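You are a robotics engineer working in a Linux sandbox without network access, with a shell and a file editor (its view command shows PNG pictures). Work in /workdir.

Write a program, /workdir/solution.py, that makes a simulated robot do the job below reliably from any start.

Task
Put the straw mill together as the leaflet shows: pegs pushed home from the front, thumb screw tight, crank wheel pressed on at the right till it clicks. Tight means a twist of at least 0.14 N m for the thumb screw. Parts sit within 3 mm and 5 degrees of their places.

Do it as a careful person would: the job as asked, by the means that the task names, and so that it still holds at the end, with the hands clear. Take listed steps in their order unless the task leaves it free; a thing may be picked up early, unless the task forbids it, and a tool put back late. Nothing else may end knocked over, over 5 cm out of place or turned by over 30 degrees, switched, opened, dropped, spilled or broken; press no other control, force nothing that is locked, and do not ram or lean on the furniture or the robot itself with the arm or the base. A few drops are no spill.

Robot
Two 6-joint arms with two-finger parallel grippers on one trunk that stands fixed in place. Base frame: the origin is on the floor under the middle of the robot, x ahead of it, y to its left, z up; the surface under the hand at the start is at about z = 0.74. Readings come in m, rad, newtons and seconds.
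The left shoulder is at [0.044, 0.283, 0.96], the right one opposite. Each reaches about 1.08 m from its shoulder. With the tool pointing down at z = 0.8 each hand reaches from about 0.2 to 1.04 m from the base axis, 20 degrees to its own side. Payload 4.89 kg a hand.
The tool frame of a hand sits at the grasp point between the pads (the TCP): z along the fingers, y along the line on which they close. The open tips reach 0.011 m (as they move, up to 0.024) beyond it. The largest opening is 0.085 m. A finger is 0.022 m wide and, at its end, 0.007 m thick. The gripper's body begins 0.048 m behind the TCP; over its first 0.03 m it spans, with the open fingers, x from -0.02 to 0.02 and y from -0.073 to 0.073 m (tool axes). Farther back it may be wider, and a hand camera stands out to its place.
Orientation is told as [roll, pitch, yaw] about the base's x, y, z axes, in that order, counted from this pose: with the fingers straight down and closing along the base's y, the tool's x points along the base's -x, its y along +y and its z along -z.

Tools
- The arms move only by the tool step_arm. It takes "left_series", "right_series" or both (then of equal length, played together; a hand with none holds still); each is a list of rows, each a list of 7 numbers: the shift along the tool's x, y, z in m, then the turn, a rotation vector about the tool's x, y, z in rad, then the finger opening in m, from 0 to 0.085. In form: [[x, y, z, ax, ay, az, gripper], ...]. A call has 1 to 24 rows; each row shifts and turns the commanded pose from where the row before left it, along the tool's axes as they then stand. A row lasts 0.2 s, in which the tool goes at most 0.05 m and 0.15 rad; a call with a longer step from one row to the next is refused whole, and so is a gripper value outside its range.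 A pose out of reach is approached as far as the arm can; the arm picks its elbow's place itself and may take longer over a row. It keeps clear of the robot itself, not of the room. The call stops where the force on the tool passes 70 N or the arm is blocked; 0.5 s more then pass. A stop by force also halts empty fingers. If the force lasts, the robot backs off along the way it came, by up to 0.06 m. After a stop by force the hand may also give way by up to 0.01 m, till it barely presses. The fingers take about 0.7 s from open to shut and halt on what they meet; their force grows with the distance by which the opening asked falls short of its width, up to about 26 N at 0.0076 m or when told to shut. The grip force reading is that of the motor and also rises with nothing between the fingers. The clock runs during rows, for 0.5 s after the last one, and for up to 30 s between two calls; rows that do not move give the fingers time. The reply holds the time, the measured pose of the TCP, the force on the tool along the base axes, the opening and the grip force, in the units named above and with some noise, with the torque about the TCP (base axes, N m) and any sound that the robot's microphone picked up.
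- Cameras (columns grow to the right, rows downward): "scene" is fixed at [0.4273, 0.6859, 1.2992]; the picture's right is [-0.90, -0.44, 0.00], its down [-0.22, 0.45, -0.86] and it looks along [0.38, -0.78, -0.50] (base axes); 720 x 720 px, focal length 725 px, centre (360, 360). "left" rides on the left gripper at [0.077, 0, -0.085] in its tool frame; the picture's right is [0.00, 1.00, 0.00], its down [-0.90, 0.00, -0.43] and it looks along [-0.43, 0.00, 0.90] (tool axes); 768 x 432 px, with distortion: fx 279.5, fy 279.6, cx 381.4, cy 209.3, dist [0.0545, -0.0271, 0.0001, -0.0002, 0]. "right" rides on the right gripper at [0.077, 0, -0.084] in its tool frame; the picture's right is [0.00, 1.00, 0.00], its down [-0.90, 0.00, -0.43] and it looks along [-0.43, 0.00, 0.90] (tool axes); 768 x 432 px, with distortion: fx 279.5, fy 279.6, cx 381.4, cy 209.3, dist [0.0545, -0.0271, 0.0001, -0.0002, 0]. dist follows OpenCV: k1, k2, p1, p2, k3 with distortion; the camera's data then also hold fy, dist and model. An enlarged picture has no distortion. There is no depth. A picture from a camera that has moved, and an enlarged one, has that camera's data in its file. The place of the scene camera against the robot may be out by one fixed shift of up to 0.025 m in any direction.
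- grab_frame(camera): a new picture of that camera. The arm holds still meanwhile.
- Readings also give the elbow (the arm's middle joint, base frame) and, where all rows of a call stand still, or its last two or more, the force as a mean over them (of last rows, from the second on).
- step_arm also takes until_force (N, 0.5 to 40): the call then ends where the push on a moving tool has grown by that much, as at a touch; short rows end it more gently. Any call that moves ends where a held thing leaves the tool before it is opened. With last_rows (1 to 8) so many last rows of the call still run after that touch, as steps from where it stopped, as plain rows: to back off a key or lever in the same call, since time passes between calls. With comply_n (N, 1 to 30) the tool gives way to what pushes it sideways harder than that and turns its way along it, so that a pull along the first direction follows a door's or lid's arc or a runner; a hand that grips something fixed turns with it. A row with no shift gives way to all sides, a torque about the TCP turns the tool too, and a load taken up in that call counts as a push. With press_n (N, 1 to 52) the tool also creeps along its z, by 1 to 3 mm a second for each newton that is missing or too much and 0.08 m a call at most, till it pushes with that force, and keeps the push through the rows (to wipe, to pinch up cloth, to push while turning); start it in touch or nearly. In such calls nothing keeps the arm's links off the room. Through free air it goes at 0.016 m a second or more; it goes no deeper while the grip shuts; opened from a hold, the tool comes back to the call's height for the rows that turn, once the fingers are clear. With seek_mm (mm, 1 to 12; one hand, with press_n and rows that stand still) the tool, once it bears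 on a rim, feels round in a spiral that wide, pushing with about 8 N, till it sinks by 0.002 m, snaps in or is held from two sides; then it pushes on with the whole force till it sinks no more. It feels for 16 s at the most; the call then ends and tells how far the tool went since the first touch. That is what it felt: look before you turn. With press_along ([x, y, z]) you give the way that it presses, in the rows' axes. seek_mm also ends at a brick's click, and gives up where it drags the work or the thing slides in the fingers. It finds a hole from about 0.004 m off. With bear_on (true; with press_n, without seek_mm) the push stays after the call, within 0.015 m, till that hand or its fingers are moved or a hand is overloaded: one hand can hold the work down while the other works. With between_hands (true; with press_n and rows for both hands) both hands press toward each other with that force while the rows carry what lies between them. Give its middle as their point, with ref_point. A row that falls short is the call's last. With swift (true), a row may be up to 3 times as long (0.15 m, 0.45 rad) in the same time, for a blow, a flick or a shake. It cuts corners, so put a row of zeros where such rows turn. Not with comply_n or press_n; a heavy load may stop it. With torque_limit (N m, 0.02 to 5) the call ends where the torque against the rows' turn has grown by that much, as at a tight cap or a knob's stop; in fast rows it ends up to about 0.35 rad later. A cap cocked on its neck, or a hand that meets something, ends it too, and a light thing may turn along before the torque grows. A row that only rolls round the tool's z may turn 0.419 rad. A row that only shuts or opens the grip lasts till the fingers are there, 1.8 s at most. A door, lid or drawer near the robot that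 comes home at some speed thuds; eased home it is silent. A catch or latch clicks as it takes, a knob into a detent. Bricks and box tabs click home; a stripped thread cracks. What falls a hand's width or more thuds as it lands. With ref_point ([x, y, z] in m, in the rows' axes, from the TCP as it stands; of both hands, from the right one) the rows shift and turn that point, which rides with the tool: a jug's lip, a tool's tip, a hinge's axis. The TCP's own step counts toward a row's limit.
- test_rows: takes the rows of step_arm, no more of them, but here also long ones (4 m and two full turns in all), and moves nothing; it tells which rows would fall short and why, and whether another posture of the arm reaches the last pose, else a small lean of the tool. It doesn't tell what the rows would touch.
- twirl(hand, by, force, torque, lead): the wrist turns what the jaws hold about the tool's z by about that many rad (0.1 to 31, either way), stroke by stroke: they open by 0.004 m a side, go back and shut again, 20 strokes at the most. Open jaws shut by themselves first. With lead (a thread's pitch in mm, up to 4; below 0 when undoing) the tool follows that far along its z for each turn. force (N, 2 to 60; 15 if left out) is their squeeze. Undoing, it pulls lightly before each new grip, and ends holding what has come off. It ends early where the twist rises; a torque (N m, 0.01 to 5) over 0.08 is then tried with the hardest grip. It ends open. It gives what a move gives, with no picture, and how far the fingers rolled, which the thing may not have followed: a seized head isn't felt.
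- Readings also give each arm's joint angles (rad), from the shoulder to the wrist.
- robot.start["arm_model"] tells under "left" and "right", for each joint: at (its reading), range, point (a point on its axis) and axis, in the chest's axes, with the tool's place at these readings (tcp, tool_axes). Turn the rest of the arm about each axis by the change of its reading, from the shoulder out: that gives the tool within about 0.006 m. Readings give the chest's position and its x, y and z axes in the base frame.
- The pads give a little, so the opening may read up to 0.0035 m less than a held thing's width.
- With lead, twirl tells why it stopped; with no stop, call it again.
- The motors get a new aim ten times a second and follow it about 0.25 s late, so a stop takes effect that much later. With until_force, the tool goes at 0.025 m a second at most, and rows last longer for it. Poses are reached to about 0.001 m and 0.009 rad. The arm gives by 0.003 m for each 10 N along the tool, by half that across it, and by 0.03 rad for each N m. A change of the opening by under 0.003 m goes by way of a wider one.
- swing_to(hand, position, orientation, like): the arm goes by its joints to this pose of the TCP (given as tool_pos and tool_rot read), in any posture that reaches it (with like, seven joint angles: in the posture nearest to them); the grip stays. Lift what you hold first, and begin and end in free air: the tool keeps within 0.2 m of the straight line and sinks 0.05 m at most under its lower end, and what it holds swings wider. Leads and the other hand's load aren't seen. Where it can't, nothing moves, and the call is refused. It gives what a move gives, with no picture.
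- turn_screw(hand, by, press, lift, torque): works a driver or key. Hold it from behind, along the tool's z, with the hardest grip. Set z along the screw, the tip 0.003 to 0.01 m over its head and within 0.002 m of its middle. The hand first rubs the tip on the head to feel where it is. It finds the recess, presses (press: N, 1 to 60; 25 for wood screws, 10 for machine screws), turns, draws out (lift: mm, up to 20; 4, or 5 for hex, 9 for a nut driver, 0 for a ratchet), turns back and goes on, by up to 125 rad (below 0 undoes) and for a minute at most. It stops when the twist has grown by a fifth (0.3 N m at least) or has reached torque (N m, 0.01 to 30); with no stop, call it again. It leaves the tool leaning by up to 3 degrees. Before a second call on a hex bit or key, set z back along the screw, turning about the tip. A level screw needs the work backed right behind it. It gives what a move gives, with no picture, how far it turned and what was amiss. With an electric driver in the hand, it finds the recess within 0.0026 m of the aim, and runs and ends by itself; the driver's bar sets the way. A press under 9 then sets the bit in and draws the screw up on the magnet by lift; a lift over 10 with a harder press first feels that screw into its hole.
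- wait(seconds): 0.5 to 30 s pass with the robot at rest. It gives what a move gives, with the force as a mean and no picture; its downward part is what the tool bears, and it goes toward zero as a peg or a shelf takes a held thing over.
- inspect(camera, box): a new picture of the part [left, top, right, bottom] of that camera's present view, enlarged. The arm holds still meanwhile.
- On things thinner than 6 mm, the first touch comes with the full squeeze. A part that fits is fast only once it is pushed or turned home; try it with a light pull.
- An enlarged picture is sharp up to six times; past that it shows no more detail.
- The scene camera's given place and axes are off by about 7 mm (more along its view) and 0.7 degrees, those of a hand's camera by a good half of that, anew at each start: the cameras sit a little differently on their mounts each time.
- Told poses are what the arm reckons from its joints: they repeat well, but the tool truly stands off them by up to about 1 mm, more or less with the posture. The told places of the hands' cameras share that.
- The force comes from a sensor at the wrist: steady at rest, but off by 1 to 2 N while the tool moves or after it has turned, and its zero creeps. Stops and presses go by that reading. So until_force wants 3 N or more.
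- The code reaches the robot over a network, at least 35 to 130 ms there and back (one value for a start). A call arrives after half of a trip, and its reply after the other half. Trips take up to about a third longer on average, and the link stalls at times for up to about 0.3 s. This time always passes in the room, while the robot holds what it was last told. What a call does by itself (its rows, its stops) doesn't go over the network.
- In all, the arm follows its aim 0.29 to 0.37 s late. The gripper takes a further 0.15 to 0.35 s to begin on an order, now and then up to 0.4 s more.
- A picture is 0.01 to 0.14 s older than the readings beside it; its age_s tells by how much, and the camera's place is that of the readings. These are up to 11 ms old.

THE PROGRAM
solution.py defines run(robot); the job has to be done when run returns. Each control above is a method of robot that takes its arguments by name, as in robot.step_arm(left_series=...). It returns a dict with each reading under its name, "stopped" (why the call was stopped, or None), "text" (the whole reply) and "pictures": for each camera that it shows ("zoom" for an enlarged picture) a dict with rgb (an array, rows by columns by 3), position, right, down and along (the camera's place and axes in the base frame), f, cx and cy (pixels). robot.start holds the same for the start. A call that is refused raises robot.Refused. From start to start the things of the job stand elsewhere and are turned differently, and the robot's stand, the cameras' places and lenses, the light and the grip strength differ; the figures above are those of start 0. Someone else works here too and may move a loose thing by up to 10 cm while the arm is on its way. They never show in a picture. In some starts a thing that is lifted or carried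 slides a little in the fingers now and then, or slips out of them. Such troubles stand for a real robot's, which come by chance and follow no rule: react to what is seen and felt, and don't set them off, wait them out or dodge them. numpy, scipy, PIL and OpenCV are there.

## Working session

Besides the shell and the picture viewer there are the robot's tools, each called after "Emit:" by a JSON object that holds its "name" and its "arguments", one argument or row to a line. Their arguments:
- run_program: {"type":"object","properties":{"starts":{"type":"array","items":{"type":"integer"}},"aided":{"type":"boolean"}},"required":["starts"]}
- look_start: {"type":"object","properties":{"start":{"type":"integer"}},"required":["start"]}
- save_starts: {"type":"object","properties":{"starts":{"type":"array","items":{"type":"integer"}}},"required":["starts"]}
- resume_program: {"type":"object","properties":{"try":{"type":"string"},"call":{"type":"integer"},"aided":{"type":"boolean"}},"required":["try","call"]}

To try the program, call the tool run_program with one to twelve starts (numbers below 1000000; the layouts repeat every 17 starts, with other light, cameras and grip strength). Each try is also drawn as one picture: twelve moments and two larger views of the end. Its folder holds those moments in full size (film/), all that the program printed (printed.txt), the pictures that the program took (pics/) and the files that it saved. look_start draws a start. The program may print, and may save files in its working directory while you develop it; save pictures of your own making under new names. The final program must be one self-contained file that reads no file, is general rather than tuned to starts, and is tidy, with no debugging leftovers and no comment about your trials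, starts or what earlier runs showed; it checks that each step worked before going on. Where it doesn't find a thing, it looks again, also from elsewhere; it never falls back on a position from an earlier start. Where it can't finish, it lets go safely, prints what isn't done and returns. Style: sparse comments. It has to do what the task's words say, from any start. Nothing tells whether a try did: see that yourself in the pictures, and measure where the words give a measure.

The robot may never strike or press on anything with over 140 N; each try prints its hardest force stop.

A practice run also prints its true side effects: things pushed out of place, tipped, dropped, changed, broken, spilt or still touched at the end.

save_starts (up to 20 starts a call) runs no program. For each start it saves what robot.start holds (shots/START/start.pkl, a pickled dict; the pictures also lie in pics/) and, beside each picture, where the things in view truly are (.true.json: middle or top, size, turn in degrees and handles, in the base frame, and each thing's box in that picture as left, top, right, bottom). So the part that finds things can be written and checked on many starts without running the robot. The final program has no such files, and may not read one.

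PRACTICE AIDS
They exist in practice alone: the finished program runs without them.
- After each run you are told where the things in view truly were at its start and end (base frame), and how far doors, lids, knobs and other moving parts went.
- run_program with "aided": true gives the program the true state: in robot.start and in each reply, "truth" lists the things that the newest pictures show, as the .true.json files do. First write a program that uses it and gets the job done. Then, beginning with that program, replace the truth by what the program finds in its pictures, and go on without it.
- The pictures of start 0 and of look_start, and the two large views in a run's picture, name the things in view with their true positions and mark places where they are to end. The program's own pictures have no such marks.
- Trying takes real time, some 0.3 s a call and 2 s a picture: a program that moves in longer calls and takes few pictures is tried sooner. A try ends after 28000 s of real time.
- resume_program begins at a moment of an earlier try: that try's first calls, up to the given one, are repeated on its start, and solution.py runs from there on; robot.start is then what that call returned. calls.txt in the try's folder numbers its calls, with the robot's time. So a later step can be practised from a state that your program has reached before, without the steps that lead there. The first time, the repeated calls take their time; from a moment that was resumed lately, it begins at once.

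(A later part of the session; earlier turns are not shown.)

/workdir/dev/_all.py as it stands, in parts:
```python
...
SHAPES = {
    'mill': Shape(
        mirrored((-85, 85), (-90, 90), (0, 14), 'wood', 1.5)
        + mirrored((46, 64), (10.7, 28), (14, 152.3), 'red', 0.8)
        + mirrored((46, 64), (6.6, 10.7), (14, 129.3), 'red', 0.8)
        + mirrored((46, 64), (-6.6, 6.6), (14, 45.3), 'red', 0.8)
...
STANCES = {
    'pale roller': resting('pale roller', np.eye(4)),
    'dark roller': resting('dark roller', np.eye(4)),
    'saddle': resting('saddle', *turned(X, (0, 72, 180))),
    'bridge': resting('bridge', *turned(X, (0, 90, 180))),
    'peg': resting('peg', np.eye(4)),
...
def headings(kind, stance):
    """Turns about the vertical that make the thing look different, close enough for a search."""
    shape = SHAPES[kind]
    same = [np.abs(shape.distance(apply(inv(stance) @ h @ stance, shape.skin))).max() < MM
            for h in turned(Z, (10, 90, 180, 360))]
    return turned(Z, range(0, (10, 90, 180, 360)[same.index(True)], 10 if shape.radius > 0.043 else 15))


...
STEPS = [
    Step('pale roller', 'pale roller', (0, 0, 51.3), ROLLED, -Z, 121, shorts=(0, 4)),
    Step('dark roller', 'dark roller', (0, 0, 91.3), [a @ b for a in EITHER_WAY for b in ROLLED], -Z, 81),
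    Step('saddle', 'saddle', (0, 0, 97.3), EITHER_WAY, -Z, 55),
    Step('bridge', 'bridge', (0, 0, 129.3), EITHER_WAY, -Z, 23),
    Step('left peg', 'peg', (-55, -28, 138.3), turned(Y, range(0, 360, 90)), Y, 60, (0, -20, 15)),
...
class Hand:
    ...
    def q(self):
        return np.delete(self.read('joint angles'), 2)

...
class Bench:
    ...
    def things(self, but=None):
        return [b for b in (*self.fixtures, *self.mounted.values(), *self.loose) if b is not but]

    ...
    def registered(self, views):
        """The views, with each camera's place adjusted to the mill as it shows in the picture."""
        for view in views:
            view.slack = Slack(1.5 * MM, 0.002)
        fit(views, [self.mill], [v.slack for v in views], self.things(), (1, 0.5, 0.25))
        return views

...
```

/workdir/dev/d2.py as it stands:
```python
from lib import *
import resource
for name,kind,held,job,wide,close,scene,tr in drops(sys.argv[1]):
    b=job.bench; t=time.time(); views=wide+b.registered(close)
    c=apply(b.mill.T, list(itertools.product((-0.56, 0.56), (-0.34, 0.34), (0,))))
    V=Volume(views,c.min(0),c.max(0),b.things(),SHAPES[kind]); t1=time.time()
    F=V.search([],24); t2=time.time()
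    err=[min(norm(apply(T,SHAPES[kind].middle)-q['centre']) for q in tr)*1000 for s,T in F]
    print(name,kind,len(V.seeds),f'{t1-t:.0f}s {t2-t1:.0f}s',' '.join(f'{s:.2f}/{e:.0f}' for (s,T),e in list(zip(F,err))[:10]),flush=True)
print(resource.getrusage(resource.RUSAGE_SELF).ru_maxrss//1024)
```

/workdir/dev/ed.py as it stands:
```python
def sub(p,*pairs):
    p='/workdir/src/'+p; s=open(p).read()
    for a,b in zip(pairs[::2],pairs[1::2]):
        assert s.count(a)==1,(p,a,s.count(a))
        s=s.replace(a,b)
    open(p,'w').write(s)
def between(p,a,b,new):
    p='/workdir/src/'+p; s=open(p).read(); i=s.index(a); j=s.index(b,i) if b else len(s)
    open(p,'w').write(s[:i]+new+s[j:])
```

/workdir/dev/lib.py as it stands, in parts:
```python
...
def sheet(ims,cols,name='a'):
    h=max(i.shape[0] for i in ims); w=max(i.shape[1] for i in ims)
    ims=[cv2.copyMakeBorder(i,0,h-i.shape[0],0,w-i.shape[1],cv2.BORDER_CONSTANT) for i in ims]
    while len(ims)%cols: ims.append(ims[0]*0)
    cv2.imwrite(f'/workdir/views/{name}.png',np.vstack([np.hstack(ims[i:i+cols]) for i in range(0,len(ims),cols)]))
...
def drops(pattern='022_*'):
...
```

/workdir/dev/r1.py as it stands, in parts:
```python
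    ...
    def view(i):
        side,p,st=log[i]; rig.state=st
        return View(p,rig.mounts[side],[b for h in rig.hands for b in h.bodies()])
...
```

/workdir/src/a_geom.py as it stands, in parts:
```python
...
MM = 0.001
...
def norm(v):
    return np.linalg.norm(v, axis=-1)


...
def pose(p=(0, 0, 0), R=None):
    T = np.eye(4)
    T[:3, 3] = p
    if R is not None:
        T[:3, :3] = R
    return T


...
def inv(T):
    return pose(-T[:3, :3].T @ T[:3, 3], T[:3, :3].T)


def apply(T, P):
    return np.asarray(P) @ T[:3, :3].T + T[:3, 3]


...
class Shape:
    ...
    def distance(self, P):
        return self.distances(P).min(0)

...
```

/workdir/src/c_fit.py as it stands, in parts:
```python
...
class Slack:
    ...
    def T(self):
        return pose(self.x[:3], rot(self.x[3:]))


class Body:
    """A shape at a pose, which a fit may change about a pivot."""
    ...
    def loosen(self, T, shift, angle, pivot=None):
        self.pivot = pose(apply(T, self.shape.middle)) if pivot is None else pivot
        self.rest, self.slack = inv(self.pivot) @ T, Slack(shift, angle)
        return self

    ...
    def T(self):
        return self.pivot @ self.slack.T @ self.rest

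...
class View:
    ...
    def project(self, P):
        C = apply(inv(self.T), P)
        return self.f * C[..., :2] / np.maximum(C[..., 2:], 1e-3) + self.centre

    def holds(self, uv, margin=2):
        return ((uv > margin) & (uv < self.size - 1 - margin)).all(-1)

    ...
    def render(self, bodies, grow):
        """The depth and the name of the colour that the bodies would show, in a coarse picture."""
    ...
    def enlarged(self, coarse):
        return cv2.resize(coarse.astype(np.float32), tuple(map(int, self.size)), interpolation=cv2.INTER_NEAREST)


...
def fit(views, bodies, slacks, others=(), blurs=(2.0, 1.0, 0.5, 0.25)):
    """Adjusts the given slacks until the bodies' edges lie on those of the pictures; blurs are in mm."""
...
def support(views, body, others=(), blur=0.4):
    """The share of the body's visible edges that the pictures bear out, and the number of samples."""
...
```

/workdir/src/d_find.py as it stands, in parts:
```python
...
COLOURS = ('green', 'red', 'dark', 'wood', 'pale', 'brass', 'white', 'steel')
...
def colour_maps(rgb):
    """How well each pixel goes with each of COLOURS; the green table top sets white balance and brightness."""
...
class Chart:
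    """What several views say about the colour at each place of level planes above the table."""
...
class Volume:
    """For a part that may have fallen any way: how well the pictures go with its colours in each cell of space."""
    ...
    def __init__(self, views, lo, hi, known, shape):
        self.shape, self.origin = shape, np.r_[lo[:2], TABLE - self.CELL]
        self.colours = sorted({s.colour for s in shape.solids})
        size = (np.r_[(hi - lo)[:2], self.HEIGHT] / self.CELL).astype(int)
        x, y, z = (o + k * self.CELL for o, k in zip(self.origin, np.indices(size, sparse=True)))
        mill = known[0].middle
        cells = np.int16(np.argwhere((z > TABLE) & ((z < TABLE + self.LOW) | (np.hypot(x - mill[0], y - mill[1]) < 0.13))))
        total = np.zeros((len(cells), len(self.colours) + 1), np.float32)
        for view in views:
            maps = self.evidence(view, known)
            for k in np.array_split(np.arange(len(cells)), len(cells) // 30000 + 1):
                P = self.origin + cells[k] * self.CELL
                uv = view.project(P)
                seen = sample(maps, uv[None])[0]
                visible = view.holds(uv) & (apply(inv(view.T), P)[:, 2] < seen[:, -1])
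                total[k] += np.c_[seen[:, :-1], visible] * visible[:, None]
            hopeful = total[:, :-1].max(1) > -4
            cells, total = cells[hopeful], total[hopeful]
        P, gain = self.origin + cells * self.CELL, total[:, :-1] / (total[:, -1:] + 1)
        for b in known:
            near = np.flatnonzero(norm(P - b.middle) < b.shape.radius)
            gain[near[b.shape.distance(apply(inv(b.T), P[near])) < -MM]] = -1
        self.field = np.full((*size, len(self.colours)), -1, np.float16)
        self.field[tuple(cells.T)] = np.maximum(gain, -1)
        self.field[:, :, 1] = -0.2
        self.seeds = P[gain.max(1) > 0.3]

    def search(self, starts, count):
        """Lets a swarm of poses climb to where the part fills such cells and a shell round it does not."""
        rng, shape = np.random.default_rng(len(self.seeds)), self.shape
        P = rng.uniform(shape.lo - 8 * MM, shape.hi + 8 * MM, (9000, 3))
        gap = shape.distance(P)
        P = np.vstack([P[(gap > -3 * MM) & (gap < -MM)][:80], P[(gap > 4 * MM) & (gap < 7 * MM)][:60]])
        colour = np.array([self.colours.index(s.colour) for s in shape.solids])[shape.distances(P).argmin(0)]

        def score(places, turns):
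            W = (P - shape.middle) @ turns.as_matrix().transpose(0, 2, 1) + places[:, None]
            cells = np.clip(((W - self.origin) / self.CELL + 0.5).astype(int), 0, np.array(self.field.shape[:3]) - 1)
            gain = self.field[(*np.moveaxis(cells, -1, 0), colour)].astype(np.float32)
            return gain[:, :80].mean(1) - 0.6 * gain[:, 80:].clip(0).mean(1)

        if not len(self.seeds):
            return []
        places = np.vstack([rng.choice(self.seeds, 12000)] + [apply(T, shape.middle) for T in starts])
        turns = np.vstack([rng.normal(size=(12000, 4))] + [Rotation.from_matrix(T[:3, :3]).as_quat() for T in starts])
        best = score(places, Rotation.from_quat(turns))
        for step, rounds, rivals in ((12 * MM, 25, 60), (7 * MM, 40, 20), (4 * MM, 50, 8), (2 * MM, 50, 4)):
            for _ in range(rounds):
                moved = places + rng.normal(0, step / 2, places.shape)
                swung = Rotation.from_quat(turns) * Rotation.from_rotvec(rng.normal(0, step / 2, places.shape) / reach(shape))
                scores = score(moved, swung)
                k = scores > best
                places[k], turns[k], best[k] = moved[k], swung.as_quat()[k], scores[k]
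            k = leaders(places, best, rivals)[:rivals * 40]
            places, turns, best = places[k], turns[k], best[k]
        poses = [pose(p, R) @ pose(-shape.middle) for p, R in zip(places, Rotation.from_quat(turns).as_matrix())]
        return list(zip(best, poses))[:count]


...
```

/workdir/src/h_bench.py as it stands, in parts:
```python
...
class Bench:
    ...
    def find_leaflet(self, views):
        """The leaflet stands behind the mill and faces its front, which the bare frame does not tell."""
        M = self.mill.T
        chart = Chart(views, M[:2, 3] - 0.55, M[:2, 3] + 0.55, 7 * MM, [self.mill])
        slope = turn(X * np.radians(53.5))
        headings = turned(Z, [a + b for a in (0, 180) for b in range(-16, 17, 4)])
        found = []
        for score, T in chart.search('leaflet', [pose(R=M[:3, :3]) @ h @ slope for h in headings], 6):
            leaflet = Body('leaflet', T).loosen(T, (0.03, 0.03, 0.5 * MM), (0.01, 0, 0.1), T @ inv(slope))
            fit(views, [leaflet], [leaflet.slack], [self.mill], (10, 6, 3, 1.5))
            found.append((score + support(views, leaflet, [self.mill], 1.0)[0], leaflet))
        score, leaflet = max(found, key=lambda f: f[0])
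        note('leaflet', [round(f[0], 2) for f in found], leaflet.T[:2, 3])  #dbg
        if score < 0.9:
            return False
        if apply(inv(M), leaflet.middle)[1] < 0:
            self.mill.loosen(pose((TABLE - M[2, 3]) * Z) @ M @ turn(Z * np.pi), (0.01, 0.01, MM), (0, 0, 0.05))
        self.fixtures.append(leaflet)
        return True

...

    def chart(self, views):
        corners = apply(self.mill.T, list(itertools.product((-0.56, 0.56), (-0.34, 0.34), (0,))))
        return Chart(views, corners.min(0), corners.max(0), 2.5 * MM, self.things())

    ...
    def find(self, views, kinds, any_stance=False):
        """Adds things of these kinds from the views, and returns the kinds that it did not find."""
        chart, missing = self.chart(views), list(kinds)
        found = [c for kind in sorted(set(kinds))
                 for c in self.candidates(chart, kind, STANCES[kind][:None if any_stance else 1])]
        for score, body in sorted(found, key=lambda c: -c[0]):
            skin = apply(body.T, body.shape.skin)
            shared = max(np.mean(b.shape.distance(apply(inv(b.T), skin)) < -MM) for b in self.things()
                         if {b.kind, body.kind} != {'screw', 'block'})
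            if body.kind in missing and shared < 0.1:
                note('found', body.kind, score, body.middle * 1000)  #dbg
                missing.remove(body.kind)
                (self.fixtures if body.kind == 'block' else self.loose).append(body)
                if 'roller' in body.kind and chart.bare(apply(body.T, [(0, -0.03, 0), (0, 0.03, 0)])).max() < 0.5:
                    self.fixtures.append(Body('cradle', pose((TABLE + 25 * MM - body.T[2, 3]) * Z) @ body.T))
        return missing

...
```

```bash
cd /workdir/dev; python - <<'E'
from ed import *
sub('d_find.py',"""    def search(self, starts, count):
""","""    def evidence(self, view, known):
        \"\"\"How much better each pixel goes with each colour than with what is known to be there, and that depth.\"\"\"
        maps, (depth, expected) = dict(zip(COLOURS, cv2.split(colour_maps(view.rgb)))), view.render(known, 0.0)
        explained = maps['steel'] * (1 - maps['white'])
        for colour in COLOURS:
            explained = np.maximum(explained, maps[colour] * view.enlarged(ndimage.binary_dilation(expected == colour)))
        gain = np.dstack([np.maximum(maps[colour], 0.4) - explained for colour in self.colours])
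        return np.dstack([np.minimum(gain, 2.5 * gain), view.enlarged(depth)])

    def search(self, starts, count):
""")
E
export OMP_NUM_THREADS=1 OPENBLAS_NUM_THREADS=1; python d2.py '022_start3*' > o1.txt 2>&1 & python d2.py '022_start4*' > o2.txt 2>&1; wait; cat o1.txt o2.txt
```

```text
34a saddle 21155 10s 6s 0.39/2 0.39/4 0.39/792 0.38/789 0.38/790 0.38/6 0.37/866 0.37/4 0.36/774 0.36/785
35a dark roller 45494 12s 6s 0.76/2 0.75/1 0.74/2 0.74/3 0.73/5 0.73/6 0.73/2 0.73/5 0.59/601 0.58/600
35b saddle 25691 10s 6s 0.60/2 0.59/2 0.58/1 0.58/3 0.56/2 0.55/3 0.55/3 0.54/6 0.53/3 0.52/17
35c bridge 76693 10s 6s 0.56/526 0.55/535 0.54/521 0.53/543 0.53/563 0.53/538 0.53/522 0.53/536 0.53/546 0.53/580
37a peg 65792 14s 6s 0.65/430 0.65/436 0.64/438 0.64/295 0.64/438 0.64/471 0.64/457 0.64/449 0.63/479 0.63/454
37b peg 66841 12s 5s 0.65/2 0.62/417 0.62/417 0.61/422 0.61/441 0.60/417 0.60/456 0.59/477 0.58/458 0.58/2
37c screw 37422 10s 6s 0.60/2 0.59/2 0.57/1 0.56/4 0.55/3 0.51/5 0.49/8 0.49/8 0.48/19 0.46/12
38a saddle 27818 10s 6s 0.57/3 0.55/5 0.53/5 0.52/4 0.42/10 0.40/586 0.38/583 0.37/600 0.37/543 0.37/543
39a saddle 26731 10s 6s 0.77/2 0.76/3 0.76/2 0.75/3 0.43/741 0.41/738 0.38/739 0.33/702 0.32/703 0.32/714
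39b bridge 64469 11s 6s 0.62/6 0.62/6 0.62/8 0.61/4 0.58/531 0.57/543 0.57/541 0.57/579 0.57/591 0.57/528
39c peg 72573 12s 6s 0.62/349 0.62/346 0.62/350 0.62/320 0.62/319 0.61/322 0.60/574 0.60/576 0.60/570 0.60/4
634
40a guide 77422 12s 6s 0.69/123 0.69/122 0.69/121 0.68/121 0.68/123 0.68/121 0.68/124 0.67/5 0.66/3 0.66/2
40b guide 82418 12s 5s 0.75/122 0.75/121 0.74/120 0.74/123 0.74/122 0.73/4 0.73/4 0.72/4 0.72/4 0.71/124
41a dark roller 41876 12s 7s 0.59/4 0.59/3 0.59/3 0.59/4 0.58/498 0.58/495 0.58/499 0.58/4 0.58/497 0.55/3
41b saddle 22664 11s 7s 0.51/2 0.49/2 0.49/2 0.49/3 0.48/3 0.46/4 0.42/6 0.36/660 0.35/638 0.35/694
41c bridge 73954 11s 5s 0.61/539 0.61/536 0.61/533 0.60/533 0.59/539 0.59/569 0.59/531 0.58/564 0.55/584 0.54/564
42a guide 70235 13s 6s 0.71/1280 0.71/1280 0.71/1277 0.71/1279 0.66/1279 0.56/1474 0.56/1477 0.56/1475 0.56/1487 0.55/1473
42b wheel 15075 12s 5s 0.57/2 0.56/1 0.56/4 0.55/4 0.52/22 0.51/20 0.51/20 0.50/23 0.44/19 0.42/22
44a dark roller 87183 13s 6s 0.63/2 0.63/3 0.61/3 0.61/3 0.61/1 0.61/3 0.61/1 0.61/2 0.60/5 0.60/2
44b saddle 25506 10s 6s 0.51/1 0.50/2 0.48/2 0.48/4 0.48/3 0.38/681 0.37/677 0.36/678 0.35/671 0.32/651
44c bridge 74209 11s 7s 0.76/3 0.75/2 0.73/4 0.72/5 0.63/15 0.63/21 0.63/19 0.62/15 0.56/402 0.56/397
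46a saddle 19218 9s 7s 0.39/986 0.37/987 0.36/974 0.35/1022 0.35/973 0.34/973 0.34/976 0.33/983 0.33/965 0.33/981
46b bridge 61156 10s 5s 0.79/4 0.78/4 0.78/5 0.77/6 0.77/6 0.72/9 0.72/12 0.71/10 0.71/10 0.70/11
46c peg 70312 11s 5s 0.68/344 0.68/344 0.67/345 0.67/343 0.65/343 0.65/344 0.64/372 0.64/371 0.64/342 0.64/412
633
```

```bash
cd /workdir/dev; python - <<'E'
from ed import *
sub('d_find.py',"""        explained = maps['steel'] * (1 - maps['white'])
""","""        explained = maps['steel'] * (1 - maps['white'])
        maps['white'] = np.maximum(maps['steel'], 0.6)
""","total[:, :-1] / (total[:, -1:] + 1)","total[:, :-1] / (total[:, -1:] + 2)","- 0.6 * gain[:, 80:].clip(0).mean(1)","- gain[:, 80:].clip(0).mean(1)",
"self.seeds = P[gain.max(1) > 0.3]","self.seeds = P[gain.max(1) > 0.35]")
E
cat > d3.py <<'E'
from lib import *
ims=[]
for name,kind,held,job,wide,close,scene,tr in drops('022_start[34][1679]'):
    if name not in ('37a','41c','46c','39c'): continue
    b=job.bench; t=time.time(); views=wide+b.registered(close)
    c=apply(b.mill.T, list(itertools.product((-0.56, 0.56), (-0.34, 0.34), (0,))))
    V=Volume(views,c.min(0),c.max(0),b.things(),SHAPES[kind]); F=V.field.astype(np.float32).max(-1)
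    im=np.vstack([F.max(2),F.max(0).T[::-1]]); ims.append(cv2.applyColorMap((im.clip(0,1)*255).astype(np.uint8),cv2.COLORMAP_INFERNO))
sheet(ims,4)
E
python d3.py
```

```text
(no output)
```

View /workdir/views/a.png

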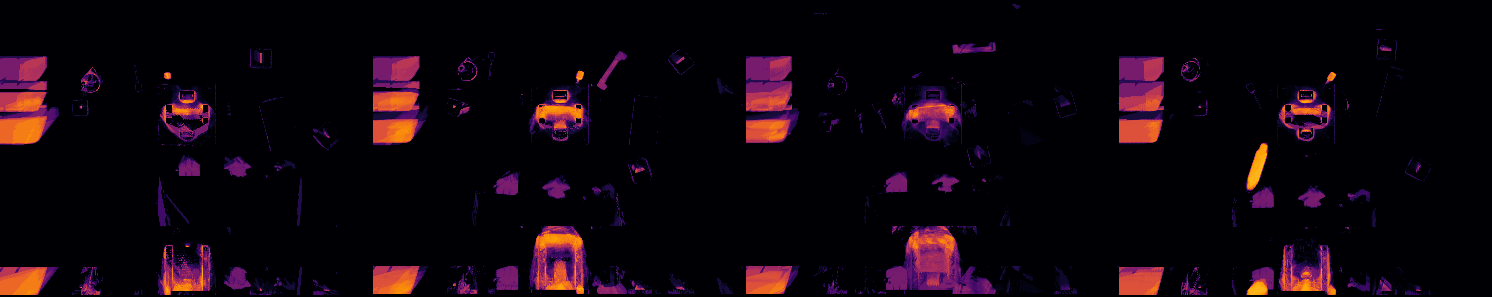

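```bash
cd /workdir/dev; python - <<'E'
from ed import *
sub('d_find.py',"np.minimum(gain, 2.5 * gain)","np.minimum(gain, 5 * gain)","total[:, :-1].max(1) > -4","total[:, :-1].max(1) > -7",
"((12 * MM, 25, 60), (7 * MM, 40, 20), (4 * MM, 50, 8), (2 * MM, 50, 4))","((12 * MM, 25, 100), (7 * MM, 40, 40), (4 * MM, 50, 20), (2 * MM, 50, 12))",
"[:rivals * 40]","[:rivals * 25]",
"""        poses = [pose(p, R) @ pose(-shape.middle) for p, R in zip(places, Rotation.from_quat(turns).as_matrix())]
        return list(zip(best, poses))[:count]
""","""        found = []
        for gain, place, R in zip(best, places, Rotation.from_quat(turns).as_matrix()):
            T = pose(place, R) @ pose(-shape.middle)
            near = [inv(other) @ T for _, other in found if norm(apply(other, shape.middle) - place) < 0.06]
            if len(near) < 5 and all(shape.distance(apply(A, shape.corners)).max() > 4 * MM for A in near):
                found.append((gain, T))
        return found[:count]
""")
between('h_bench.py',"    def chart(self, views):","        for score, body in sorted(found",'''    def extent(self):
        corners = apply(self.mill.T, list(itertools.product((-0.56, 0.56), (-0.34, 0.34), (0,))))
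        return corners.min(0), corners.max(0)

    def chart(self, views):
        return Chart(views, *self.extent(), 2.5 * MM, self.things())

    def weigh(self, views, body):
        """Fits a guess to the nearest views, and returns the share of its edges that they bear out."""
        views = [v for v in views if v.holds(v.project(body.middle), 20)]
        views = sorted(views, key=lambda v: norm(v.T[:3, 3] - body.middle) / v.f)[:6]
        fit(views, [body], [body.slack], self.things(), (3, 1.5, 0.6))
        share, samples = support(views, body, self.things())
        return share if samples > 60 else 0.0

    def lying(self, chart, kind, stances):
        """Bodies flat on the table that both the colours and the edges speak for, each with a score."""
        for score, T in chart.search(kind, [h @ s for s in stances for h in headings(kind, s)], 7):
            body = Body(kind, T).loosen(T, 5 * MM, (0.01, 0.01, 0.15))
            share = self.weigh(chart.views, body)
            if share > 0.62 and score > 0.3:
                yield share + score / 2, body

    def fallen(self, views, kind):
        """The same for bodies in any attitude and at any height."""
        starts = [self.mill.T @ G for step in STEPS if step.kind == kind for G in step.goals]
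        for score, T in Volume(views, *self.extent(), self.things(), SHAPES[kind]).search(starts, 20):
            body = Body(kind, T).loosen(T, 5 * MM, 0.2)
            share = self.weigh(views, body)
            yield share, score, body

    def find(self, views, kinds, any_stance=False):
        """Adds things of these kinds from the views, and returns the kinds that it did not find."""
        chart, missing = self.chart(views), list(kinds)
        found = [c for kind in sorted(set(kinds))
                 for c in self.lying(chart, kind, STANCES[kind][:None if any_stance else 1])]
''')
E
cat > d2.py <<'E'
from lib import *
import resource
for name,kind,held,job,wide,close,scene,tr in drops(sys.argv[1]):
    if len(sys.argv)>2 and name not in sys.argv[2]: continue
    b=job.bench; t=time.time(); views=wide+b.registered(close)
    F=sorted(b.fallen(views,kind),key=lambda f:-f[0]); t2=time.time()
    err=[min(norm(f[2].middle-q['centre']) for q in tr)*1000 for f in F]
    print(name,kind,[q['tilt'] for q in tr],f'{t2-t:.0f}s',' '.join(f'{s:.2f},{c:.2f}/{e:.0f}@{np.degrees(np.arccos(x.T[2,2])):.0f}' for (s,c,x),e in list(zip(F,err))[:6]),'| false',max([f[0] for f,e in zip(F,err) if e>40],default=0).__round__(2),flush=True)
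E
export OMP_NUM_THREADS=1 OPENBLAS_NUM_THREADS=1; python d2.py '022_start3*' > o1.txt 2>&1 & python d2.py '022_start4*' > o2.txt 2>&1; wait; cat o1.txt o2.txt
```

```text
34a saddle [164] 16s 0.96,0.23/1@163 0.96,0.22/1@163 0.96,0.24/1@163 0.96,0.25/1@163 0.96,0.24/1@163 0.73,0.22/793@117 | false 0.73
35a dark roller [90] 19s 0.90,0.63/2@163 0.90,0.61/2@157 0.89,0.60/2@94 0.51,0.12/613@51 0.47,0.13/613@59 0.46,0.44/600@59 | false 0.51
35b saddle [0] 16s 0.95,0.48/1@3 0.95,0.49/1@3 0.95,0.47/1@2 0.95,0.48/1@2 0.64,0.48/8@44 0.55,0.20/557@87 | false 0.55
35c bridge [40] 15s 0.95,0.35/1@40 0.95,0.35/1@40 0.95,0.35/1@40 0.88,0.36/1@140 0.88,0.38/1@140 0.54,0.38/534@42 | false 0.54
37a peg [90] 20s 0.96,0.52/1@90 0.54,0.50/474@150 0.54,0.46/474@153 0.51,0.46/487@137 0.48,0.46/475@136 0.45,0.43/414@104 | false 0.54
37b peg [90, 90] 22s 0.97,0.58/1@89 0.54,0.45/420@43 0.52,0.48/419@101 0.47,0.44/441@49 0.46,0.42/478@49 0.45,0.43/430@49 | false 0.54
37c screw [180] 22s 0.90,0.43/2@179 0.90,0.40/2@179 0.89,0.43/2@179 0.89,0.41/2@179 0.83,0.39/1@175 0.58,0.26/546@56 | false 0.58
38a saddle [180] 19s 0.85,0.47/1@180 0.85,0.46/1@180 0.85,0.45/1@180 0.85,0.46/1@180 0.85,0.48/1@180 0.70,0.21/574@116 | false 0.7
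39a saddle [72] 17s 0.97,0.67/2@74 0.97,0.69/2@73 0.97,0.69/2@73 0.97,0.67/2@73 0.56,0.19/694@123 0.55,0.28/720@87 | false 0.56
39b bridge [40] 17s 0.95,0.49/2@40 0.91,0.50/2@139 0.91,0.50/2@139 0.91,0.51/2@139 0.91,0.49/2@139 0.54,0.41/528@139 | false 0.54
39c peg [13] 16s 0.85,0.44/3@91 0.72,0.40/9@172 0.49,0.48/565@97 0.47,0.46/518@84 0.46,0.49/577@133 0.45,0.41/29@87 | false 0.49
40a guide [0] 17s 0.99,0.54/1@1 0.99,0.55/1@0 0.99,0.57/1@0 0.99,0.55/1@0 0.71,0.55/6@13 0.52,0.41/583@6 | false 0.52
40b guide [180, 0] 20s 0.99,0.57/1@1 0.99,0.58/1@1 0.97,0.56/1@180 0.97,0.55/1@180 0.97,0.56/1@180 0.97,0.56/1@180 | false 0.72
41a dark roller [90] 20s 0.90,0.41/1@25 0.89,0.39/1@60 0.88,0.41/1@149 0.87,0.42/2@120 0.87,0.40/2@123 0.47,0.09/574@56 | false 0.47
41b saddle [72] 15s 0.92,0.33/1@75 0.91,0.34/1@75 0.91,0.34/1@75 0.91,0.34/1@75 0.91,0.36/1@75 0.53,0.23/677@125 | false 0.53
41c bridge [0] 17s 0.88,0.36/1@179 0.54,0.34/2@13 0.52,0.38/533@41 0.51,0.35/1@131 0.50,0.39/526@138 0.47,0.40/536@132 | false 0.52
42a guide [0] 16s 0.72,0.32/1442@167 0.67,0.32/1445@25 0.62,0.32/1438@166 0.58,0.29/1430@13 0.56,0.29/1418@74 0.53,0.32/1444@13 | false 0.72
42b wheel [16] 21s 0.73,0.42/1@16 0.51,0.42/8@6 0.50,0.43/7@4 0.50,0.44/8@5 0.48,0.42/8@4 0.34,-0.15/133@96 | false 0.34
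44a dark roller [90] 19s 0.92,0.55/1@43 0.92,0.55/1@26 0.90,0.56/1@43 0.89,0.58/1@8 0.89,0.57/1@30 0.45,0.38/495@139 | false 0.45
44b saddle [72] 16s 0.93,0.40/1@72 0.93,0.42/1@72 0.92,0.39/1@72 0.70,0.20/658@116 0.62,0.42/11@158 0.61,0.43/11@157 | false 0.7
44c bridge [180] 19s 0.78,0.66/2@1 0.78,0.64/2@1 0.78,0.65/2@1 0.78,0.64/2@1 0.52,0.40/381@41 0.51,0.40/382@79 | false 0.52
46a saddle [180] 16s 0.69,0.22/972@64 0.63,0.22/973@69 0.63,0.22/972@69 0.62,0.23/973@69 0.62,0.23/983@111 0.56,0.21/963@125 | false 0.69
46b bridge [180] 18s 0.95,0.67/2@180 0.95,0.68/2@180 0.95,0.69/2@180 0.95,0.69/2@180 0.53,0.39/381@41 0.53,0.39/381@41 | false 0.53
46c peg [90] 19s 0.84,0.52/1@91 0.84,0.51/1@89 0.78,0.42/2@89 0.53,0.44/572@133 0.52,0.43/572@133 0.51,0.43/523@109 | false 0.53
```

```bash
cd /workdir && ls && wc -l src/*.py && cat mk.sh && cat src/a_geom.py src/b_models.py
```

```text
dev
mk.sh
pics
runs
shots
solution.py
src
start0
views
   226 src/a_geom.py
   141 src/b_models.py
   199 src/c_fit.py
   193 src/d_find.py
   222 src/e_arm.py
   111 src/f_paths.py
   260 src/g_plan.py
   345 src/h_bench.py
   176 src/j_fitting.py
   202 src/k_job.py
    82 src/p0.py
    40 src/probe1.py
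    34 src/probe10.py
    41 src/probe2.py
    14 src/probe3.py
    10 src/probe4.py
    17 src/probe5.py
    32 src/probe6.py
    35 src/probe7.py
    11 src/probe8.py
    43 src/probe9.py
    63 src/y_dev.py
  2497 total
#!/bin/bash
# mk.sh main [checkpoint.pkl]
cd /workdir; cat src/[a-m]_*.py src/y_dev.py > solution.py
[ -n "$2" ] && python -c "import base64,zlib,sys;print('BLOB =',base64.b64encode(zlib.compress(open('$2','rb').read())))" >> solution.py || echo "BLOB = None" >> solution.py
cat src/$1.py >> solution.py; python -c "import solution"
"""Assembles the straw mill: models are fitted to the camera pictures, and each part is set in under force control."""
import collections
import functools
import itertools

import cv2
import numpy as np
from scipy import ndimage
from scipy.spatial import cKDTree
from scipy.spatial.transform import Rotation, Slerp

MM = 0.001
X, Y, Z = np.eye(3)
DOWN = np.diag([-1.0, 1.0, -1.0])
TABLE = 0.74
OPEN = 0.085


# ---------------------------------------------------------------- geometry

def rot(v):
    return cv2.Rodrigues(np.asarray(v, float))[0]


def rotvec(R):
    return Rotation.from_matrix(R[:3, :3]).as_rotvec()


def norm(v):
    return np.linalg.norm(v, axis=-1)


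def unit(v):
    return v / np.maximum(norm(v), 1e-12)[..., None]


def pose(p=(0, 0, 0), R=None):
    T = np.eye(4)
    T[:3, 3] = p
    if R is not None:
        T[:3, :3] = R
    return T


def turn(v):
    return pose(R=rot(v))


def turned(axis, degrees):
    return [turn(axis * np.radians(d)) for d in degrees]


def inv(T):
    return pose(-T[:3, :3].T @ T[:3, 3], T[:3, :3].T)


def apply(T, P):
    return np.asarray(P) @ T[:3, :3].T + T[:3, 3]


def offset(A, B):
    """The distance and the angle between two poses."""
    return norm(A[:3, 3] - B[:3, 3]), np.arccos(np.clip((np.sum(A[:3, :3] * B[:3, :3]) - 1) / 2, -1, 1))


def within(A, B, distance, angle):
    return bool(np.all(np.array(offset(A, B)) < (distance, angle)))


def spread(a, b, pitch):
    n = max(1, int(round(norm(b - a) / pitch)))
    return a + (b - a) * ((np.arange(n) + 0.5) / n)[:, None]


def edge_rows(points, tangents, n1=(0, 0, 0), n2=(0, 0, 0), fillet=0.0):
    """Edge samples as rows of point, tangent, the two face normals and the fillet's radius."""
    columns = [np.broadcast_to(c, points.shape) for c in (points, tangents, n1, n2)]
    return np.hstack(columns + [np.full((len(points), 1), fillet)])


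class Box:
    def __init__(self, xs, ys, zs, colour, fillet=0.0):
        self.lo, self.hi = np.sort([xs, ys, zs]).T * MM
        self.colour, self.fillet = colour, fillet * MM
        self.normals = np.vstack([np.eye(3), -np.eye(3)])
        self.offsets = np.r_[self.hi, -self.lo]
        self.corners = np.array(list(itertools.product(*zip(self.lo, self.hi))))

    def edges(self, pitch):
        middle = (self.lo + self.hi) / 2
        for a, b in itertools.combinations(self.corners, 2):
            if np.count_nonzero(a - b) == 1:
                n1, n2 = np.diag(np.sign(a - middle))[a == b]
                yield edge_rows(spread(a, b, pitch), unit(b - a), n1, n2, self.fillet)

    def contours(self, eye, pitch):
        return []

    def skin(self, pitch):
        ticks = [np.linspace(a, b, int(np.ceil((b - a) / pitch)) + 1) for a, b in zip(self.lo, self.hi)]
        P = np.stack(np.meshgrid(*ticks), -1).reshape(-1, 3)
        return P[((P == self.lo) | (P == self.hi)).any(1)]


class Slanted(Box):
    """A box that is turned about the y axis, then shifted."""

    def __init__(self, at, degrees, *box):
        super().__init__(*box)
        self.T = pose(np.array(at) * MM, rot(Y * np.radians(degrees)))
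        self.normals, self.corners = self.normals @ self.T[:3, :3].T, apply(self.T, self.corners)
        self.offsets += self.normals @ self.T[:3, 3]

    def skin(self, pitch):
        return apply(self.T, super().skin(pitch))


class Round:
    """A cylinder or a cone along one of the axes."""

    def __init__(self, axis, span, radii, colour, fillet=0.0, at=(0, 0, 0), rims=(0, 1)):
        self.axis, self.colour, self.fillet, self.rims = axis, colour, fillet * MM, rims
        self.ends = (np.array(at) + np.outer(span, axis)) * MM
        self.radii = np.broadcast_to(radii, 2) * MM
        self.slope = (self.radii[1] - self.radii[0]) / ((span[1] - span[0]) * MM)
        out = spokes(axis, 16)
        side = unit(out - self.slope * axis)
        self.corners = np.vstack([c + r * out for c, r in zip(self.ends, self.radii)])
        self.normals = np.vstack([side, -axis, axis])
        self.offsets = np.r_[(side * self.corners[:16]).sum(1) - 0.02 * self.radii.max(),
                             -self.ends[0] @ axis, self.ends[1] @ axis]

    def edges(self, pitch):
        for k in self.rims:
            out = spokes(self.axis, max(8, int(2 * np.pi * self.radii[k] / pitch)))
            yield edge_rows(self.ends[k] + self.radii[k] * out, np.cross(self.axis, out),
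                            out, (2 * k - 1) * self.axis, self.fillet)

    def contours(self, eye, pitch):
        along = (eye - self.ends[0]) @ self.axis
        across = eye - self.ends[0] - along * self.axis
        c = (self.radii[0] + self.slope * along) / max(norm(across), 1e-9)
        if abs(c) < 0.95:
            for s in (-1, 1):
                out = c * unit(across) + s * np.sqrt(1 - c * c) * np.cross(self.axis, unit(across))
                a, b = self.ends + np.outer(self.radii, out)
                yield edge_rows(spread(a, b, pitch), unit(b - a))

    def skin(self, pitch):
        (a, b), (ra, rb) = self.ends, self.radii
        rings = [(a + k * (b - a), ra + k * (rb - ra)) for k in np.linspace(0, 1, int(norm(b - a) / pitch) + 2)]
        rings += [(c, r) for c, full in ((a, ra), (b, rb)) for r in np.arange(0, full, pitch)]
        return np.vstack([c + r * spokes(self.axis, int(2 * np.pi * r / pitch) + 1) for c, r in rings])


def spokes(axis, n):
    a = np.arange(n) * 2 * np.pi / n
    return np.outer(np.cos(a), np.roll(axis, 1)) + np.outer(np.sin(a), np.roll(axis, 2))


def ring(centre, axis, radius):
    out = spokes(axis, int(4 * radius))
    return edge_rows((np.array(centre) + radius * out) * MM, np.cross(axis, out))


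def window(centre, u, v):
    c = [(np.array(centre) + i * u + j * v) * MM for i, j in ((-1, -1), (1, -1), (1, 1), (-1, 1))]
    return np.vstack([edge_rows(spread(a, b, 1.5 * MM), unit(b - a)) for a, b in zip(c, c[1:] + c[:1])])


class Shape:
    """A union of convex solids, with marks (the rims of holes) on its faces."""

    def __init__(self, solids, marks=(), pitch=2.0):
        self.solids, self.marks, self.pitch = solids, marks, pitch * MM
        self.corners = np.vstack([s.corners for s in solids])
        self.lo, self.hi = self.corners.min(0), self.corners.max(0)
        self.middle = (self.lo + self.hi) / 2
        self.radius = norm(self.corners - self.middle).max()

    def skin(self):
        P = np.vstack([s.skin(max(self.pitch, 3 * MM)) for s in self.solids])
        return P[self.distance(P) > -0.2 * MM]

    def edges(self):
        rows = np.vstack([e for s in self.solids for e in s.edges(self.pitch)])
        P, a, b = rows[:, :3], rows[:, 6:9] * 0.3 * MM, rows[:, 9:12] * 0.3 * MM
        beside = (self.distance(P + a - b) < 0).astype(int) + (self.distance(P - a + b) < 0)
        opposite = self.distance(P + a + b) < 0
        rows[opposite, 12] = 0
        return np.vstack([rows[beside == opposite], *self.marks])

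    def distances(self, P):
        return np.array([(s.normals @ P.T - s.offsets[:, None]).max(0) for s in self.solids])

    def distance(self, P):
        return self.distances(P).min(0)

    def cast(self, origin, rays, grow=0.0):
        """For each solid, the multiple of each ray at which it enters the solid, or infinity."""
        hits = []
        for s in self.solids:
            rate = rays @ s.normals.T
            rate[np.abs(rate) < 1e-12] = 1e-12
            t = (s.offsets + grow - origin @ s.normals.T) / rate
            enter = np.where(rate < 0, t, 0).max(-1)
            leave = np.where(rate > 0, t, np.inf).min(-1)
            hits.append(np.where((enter > 0) & (enter < leave), enter, np.inf))
        return np.array(hits)

    def outline(self, eye):
        """Points and tangents of the edges as they appear from the eye."""
        rows = np.vstack([self.edges] + [c for s in self.solids for c in s.contours(eye, self.pitch)])
        rows = rows[self.cast(eye, rows[:, :3] - eye, -0.1 * MM).min(0) > 1]
        P, D, n1, n2, r = np.split(rows, [3, 6, 9, 12], axis=1)
        sight = unit(eye - P)
        f1, f2 = (n1 * sight).sum(1), (n2 * sight).sum(1)
        graze = unit(np.cross(D, sight))
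        graze *= np.sign((graze * (n1 + n2)).sum(1))[:, None]
        crease = (f1 > 0) & (f2 > 0)
        out = np.where(crease[:, None], unit(n1 + n2), graze)
        weight = np.where(crease & (r[:, 0] > 0), 0.3, 1.0)
        return P + r * (out - n1 - n2), D, weight


# ---------------------------------------------------------------- the kit, in mm
# The mill's axes: x to its right, y to its back, z up from the table.

def mirrored(xs, ys, zs, colour, fillet=0.0):
    def both(s):
        return {tuple(sorted(s)), tuple(sorted(-v for v in s))}
    return [Box(a, b, zs, colour, fillet) for a in sorted(both(xs)) for b in sorted(both(ys))]


def chamfered(axis, span, radius, colour, cut, ends=(0, 1)):
    inner = span[0] + cut * (0 in ends), span[1] - cut * (1 in ends)
    cones = [Round(axis, (span[0], inner[0] + 1e-3), (radius - cut, radius), colour, rims=(0,)),
             Round(axis, (inner[1] - 1e-3, span[1]), (radius, radius - cut), colour, rims=(1,))]
    return [Round(axis, inner, radius, colour)] + [cones[k] for k in ends]


def roller(colour, right_end):
    return Shape(chamfered(X, (-45, 45), 20, colour, 1.5) + chamfered(X, (-64, -45), 6, 'steel', 1.0, (0,))
                 + chamfered(X, (45, right_end), 6, 'steel', 1.0, (1,)))


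SHAPES = {
    'mill': Shape(
        mirrored((-85, 85), (-90, 90), (0, 14), 'wood', 1.5)
        + mirrored((46, 64), (10.7, 28), (14, 152.3), 'red', 0.8)
        + mirrored((46, 64), (6.6, 10.7), (14, 129.3), 'red', 0.8)
        + mirrored((46, 64), (-6.6, 6.6), (14, 45.3), 'red', 0.8)
        + mirrored((-22, 22), (42.1, 70.1), (14, 53.5), 'red', 1.5)
        + mirrored((-15, 15), (52.1, 60.1), (53.5, 67), 'wood', 1.5),
        [window((x, y, 138.3), 3.85 * X, 3.85 * Z) for x in (-55, 55) for y in (-28, -10.7, 10.7, 28)], pitch=3.0),
    'pale roller': roller('pale', 83),
    'dark roller': roller('dark', 64),
    'saddle': Shape(
        mirrored((-37.5, 37.5), (-5.8, 5.8), (15.5, 25.5), 'brass', 0.6)
        + mirrored((37.5, 45.2), (-11, 11), (15.5, 25.5), 'brass', 0.6)
        + mirrored((45.2, 47), (-5.8, 5.8), (15.5, 25.5), 'brass', 0.6)
        + mirrored((47, 63), (-5.8, 5.8), (0, 25.5), 'brass', 0.6)),
    'bridge': Shape(
        mirrored((-45.3, 45.3), (-16, 16), (0, 18), 'wood', 0.6)
        + mirrored((45.3, 68), (-10, 10), (0, 18), 'wood', 0.6),
        [ring((0, 0, 18), Z, 8.5), ring((0, 0, 18), Z, 4.0), window((0, 0, 0), 4.5 * X, 4.5 * Y)]
        + [window((x, y, 9), 4.0 * X, 4.0 * Z) for x in (-55, 55) for y in (-10, 10)]),
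    'peg': Shape(
        [Box((-9, 9), (-24, 0), (-9, 9), 'dark', 2.0), Round(Y, (0, 56), 3.0, 'wood', rims=(0,)),
         Round(Y, (56, 60), (3.0, 1.1), 'wood', rims=(1,))], pitch=1.5),
    'screw': Shape(
        [Round(Z, (0, 29), 3.8, 'steel', 1.2), Round(Z, (29, 32), 7, 'brass')]
        + chamfered(Z, (32, 44), 15.7, 'brass', 1.1, (1,)), pitch=1.5),
    'guide': Shape(
        mirrored((-27, 27), (-30, 30), (0, 14.7), 'wood') + mirrored((21.6, 27), (-30, 30), (14.7, 21), 'dark', 0.8),
        [window((0, 0, z), 15.4 * X, 4.4 * Y) for z in (0, 14.7)]),
    'wheel': Shape(
        [Round(Z, (0, 14), 28, 'red'), Round(Z, (14, 17), 11, 'steel', 1.0, rims=(1,)),
         Round(Z, (14, 20), 4.4, 'pale', at=(20, 0, 0), rims=(0,)),
         Round(Z, (20, 26), (4.4, 6.6), 'pale', at=(20, 0, 0), rims=()),
         Round(Z, (26, 40), (6.6, 7.1), 'pale', 2.5, at=(20, 0, 0), rims=(1,))]),
    'block': Shape(mirrored((-22, 22), (-22, 22), (0, 24), 'wood'), [window((0, 0, 24), 4.7 * X, 4.7 * Y)]),
    'cradle': Shape(mirrored((-40, 40), (-40, 40), (-25, -20), 'wood')
                    + mirrored((-40, 40), (13, 20), (-20, -15), 'wood')),
    'leaflet': Shape([Box((-210, 210), (41 * k, 41 * k + 41), (0, 2), 'white') for k in range(8)], pitch=8.0),
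}


def resting(kind, *turns):
    """The part on the table in each of the given attitudes."""
    return [pose(-apply(T, SHAPES[kind].corners)[:, 2].min() * Z) @ T for T in turns]


# How each thing can lie, the usual way first.
STANCES = {
    'pale roller': resting('pale roller', np.eye(4)),
    'dark roller': resting('dark roller', np.eye(4)),
    'saddle': resting('saddle', *turned(X, (0, 72, 180))),
    'bridge': resting('bridge', *turned(X, (0, 90, 180))),
    'peg': resting('peg', np.eye(4)),
    'screw': resting('screw', *turned(X, (0, 69, 180, 90))),
    'guide': resting('guide', *turned(X, (0, 90, 180)), *turned(Y, [90])),
    'wheel': resting('wheel', *turned(Y, (0, 90, 149))),
    'block': resting('block', np.eye(4)),
}
RESTS = {kind: stances[kind == 'screw'] for kind, stances in STANCES.items()}
SPINS = {'pale roller': X, 'dark roller': X, 'screw': Z, 'wheel': Z}


def spun(kind, T, like):
    """The pose of a round part, turned about its own axis to go with the other pose."""
    axis = SPINS.get(kind, 0 * Z)
    return T @ turn(axis * (rotvec(inv(T) @ like) @ axis))


def headings(kind, stance):
    """Turns about the vertical that make the thing look different, close enough for a search."""
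    shape = SHAPES[kind]
    same = [np.abs(shape.distance(apply(inv(stance) @ h @ stance, shape.skin))).max() < MM
            for h in turned(Z, (10, 90, 180, 360))]
    return turned(Z, range(0, (10, 90, 180, 360)[same.index(True)], 10 if shape.radius > 0.043 else 15))


class Step:
    """A step of the leaflet: where a part sits, in which attitudes, and how it goes in."""

    def __init__(self, name, kind, seat, attitudes, way, depth, standoff=(0, 0, 20), shorts=(0,)):
        self.name, self.kind, self.way, self.depth, self.shorts = name, kind, way, depth * MM, shorts
        self.goals = [pose(np.array(seat) * MM) @ A for A in attitudes]
        self.entry = -way * (self.depth + 5 * MM)
        self.standoff = self.entry + np.array(standoff) * MM

    def nearest_goal(self, T):
        return spun(self.kind, min(self.goals, key=lambda G: offset(G, T)[1]), T)

    def errors(self, T):
        """How far a part at this pose stands out of its seat and to the side, how it tilts, and its whole turn."""
        goal = self.nearest_goal(T)
        shift, angle = (goal - T)[:3, 3], rotvec(T @ inv(goal))
        return shift @ self.way, norm(np.cross(shift, self.way)), norm(np.cross(angle, self.way)), norm(angle)

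    def begun(self, T):
        out, aside, tilt, _ = self.errors(T)
        return -0.012 < out < self.depth - 2 * MM and aside < 4 * MM and tilt < 0.25

    def seated(self, T, proud, square):
        out, aside, tilt, angle = self.errors(T)
        return -0.012 < out < proud and aside < 2.6 * MM and (angle if square else tilt) < np.radians(4)


EITHER_WAY = turned(Z, (0, 180))
ROLLED = turned(X, range(-54, 55, 6))
STEPS = [
    Step('pale roller', 'pale roller', (0, 0, 51.3), ROLLED, -Z, 121, shorts=(0, 4)),
    Step('dark roller', 'dark roller', (0, 0, 91.3), [a @ b for a in EITHER_WAY for b in ROLLED], -Z, 81),
    Step('saddle', 'saddle', (0, 0, 97.3), EITHER_WAY, -Z, 55),
    Step('bridge', 'bridge', (0, 0, 129.3), EITHER_WAY, -Z, 23),
    Step('left peg', 'peg', (-55, -28, 138.3), turned(Y, range(0, 360, 90)), Y, 60, (0, -20, 15)),
    Step('right peg', 'peg', (55, -28, 138.3), turned(Y, range(0, 360, 90)), Y, 60, (0, -20, 15)),
    Step('thumb screw', 'screw', (0, 0, 132), turned(Z, range(0, 360, 30)), -Z, 15.3),
    Step('back guide', 'guide', (0, 56.1, 53.8), EITHER_WAY, -Z, 13.2, (0, 0, 8), (0, 4, 7, 9.5)),
    Step('front guide', 'guide', (0, -56.1, 53.8), EITHER_WAY, -Z, 13.2, (0, -25, 15)),
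    Step('crank wheel', 'wheel', (69, 0, 51.3), [A @ turn(Y * np.pi / 2) for A in turned(X, range(0, 360, 15))], -X, 14,
         (1, 0, 20)),
]
```

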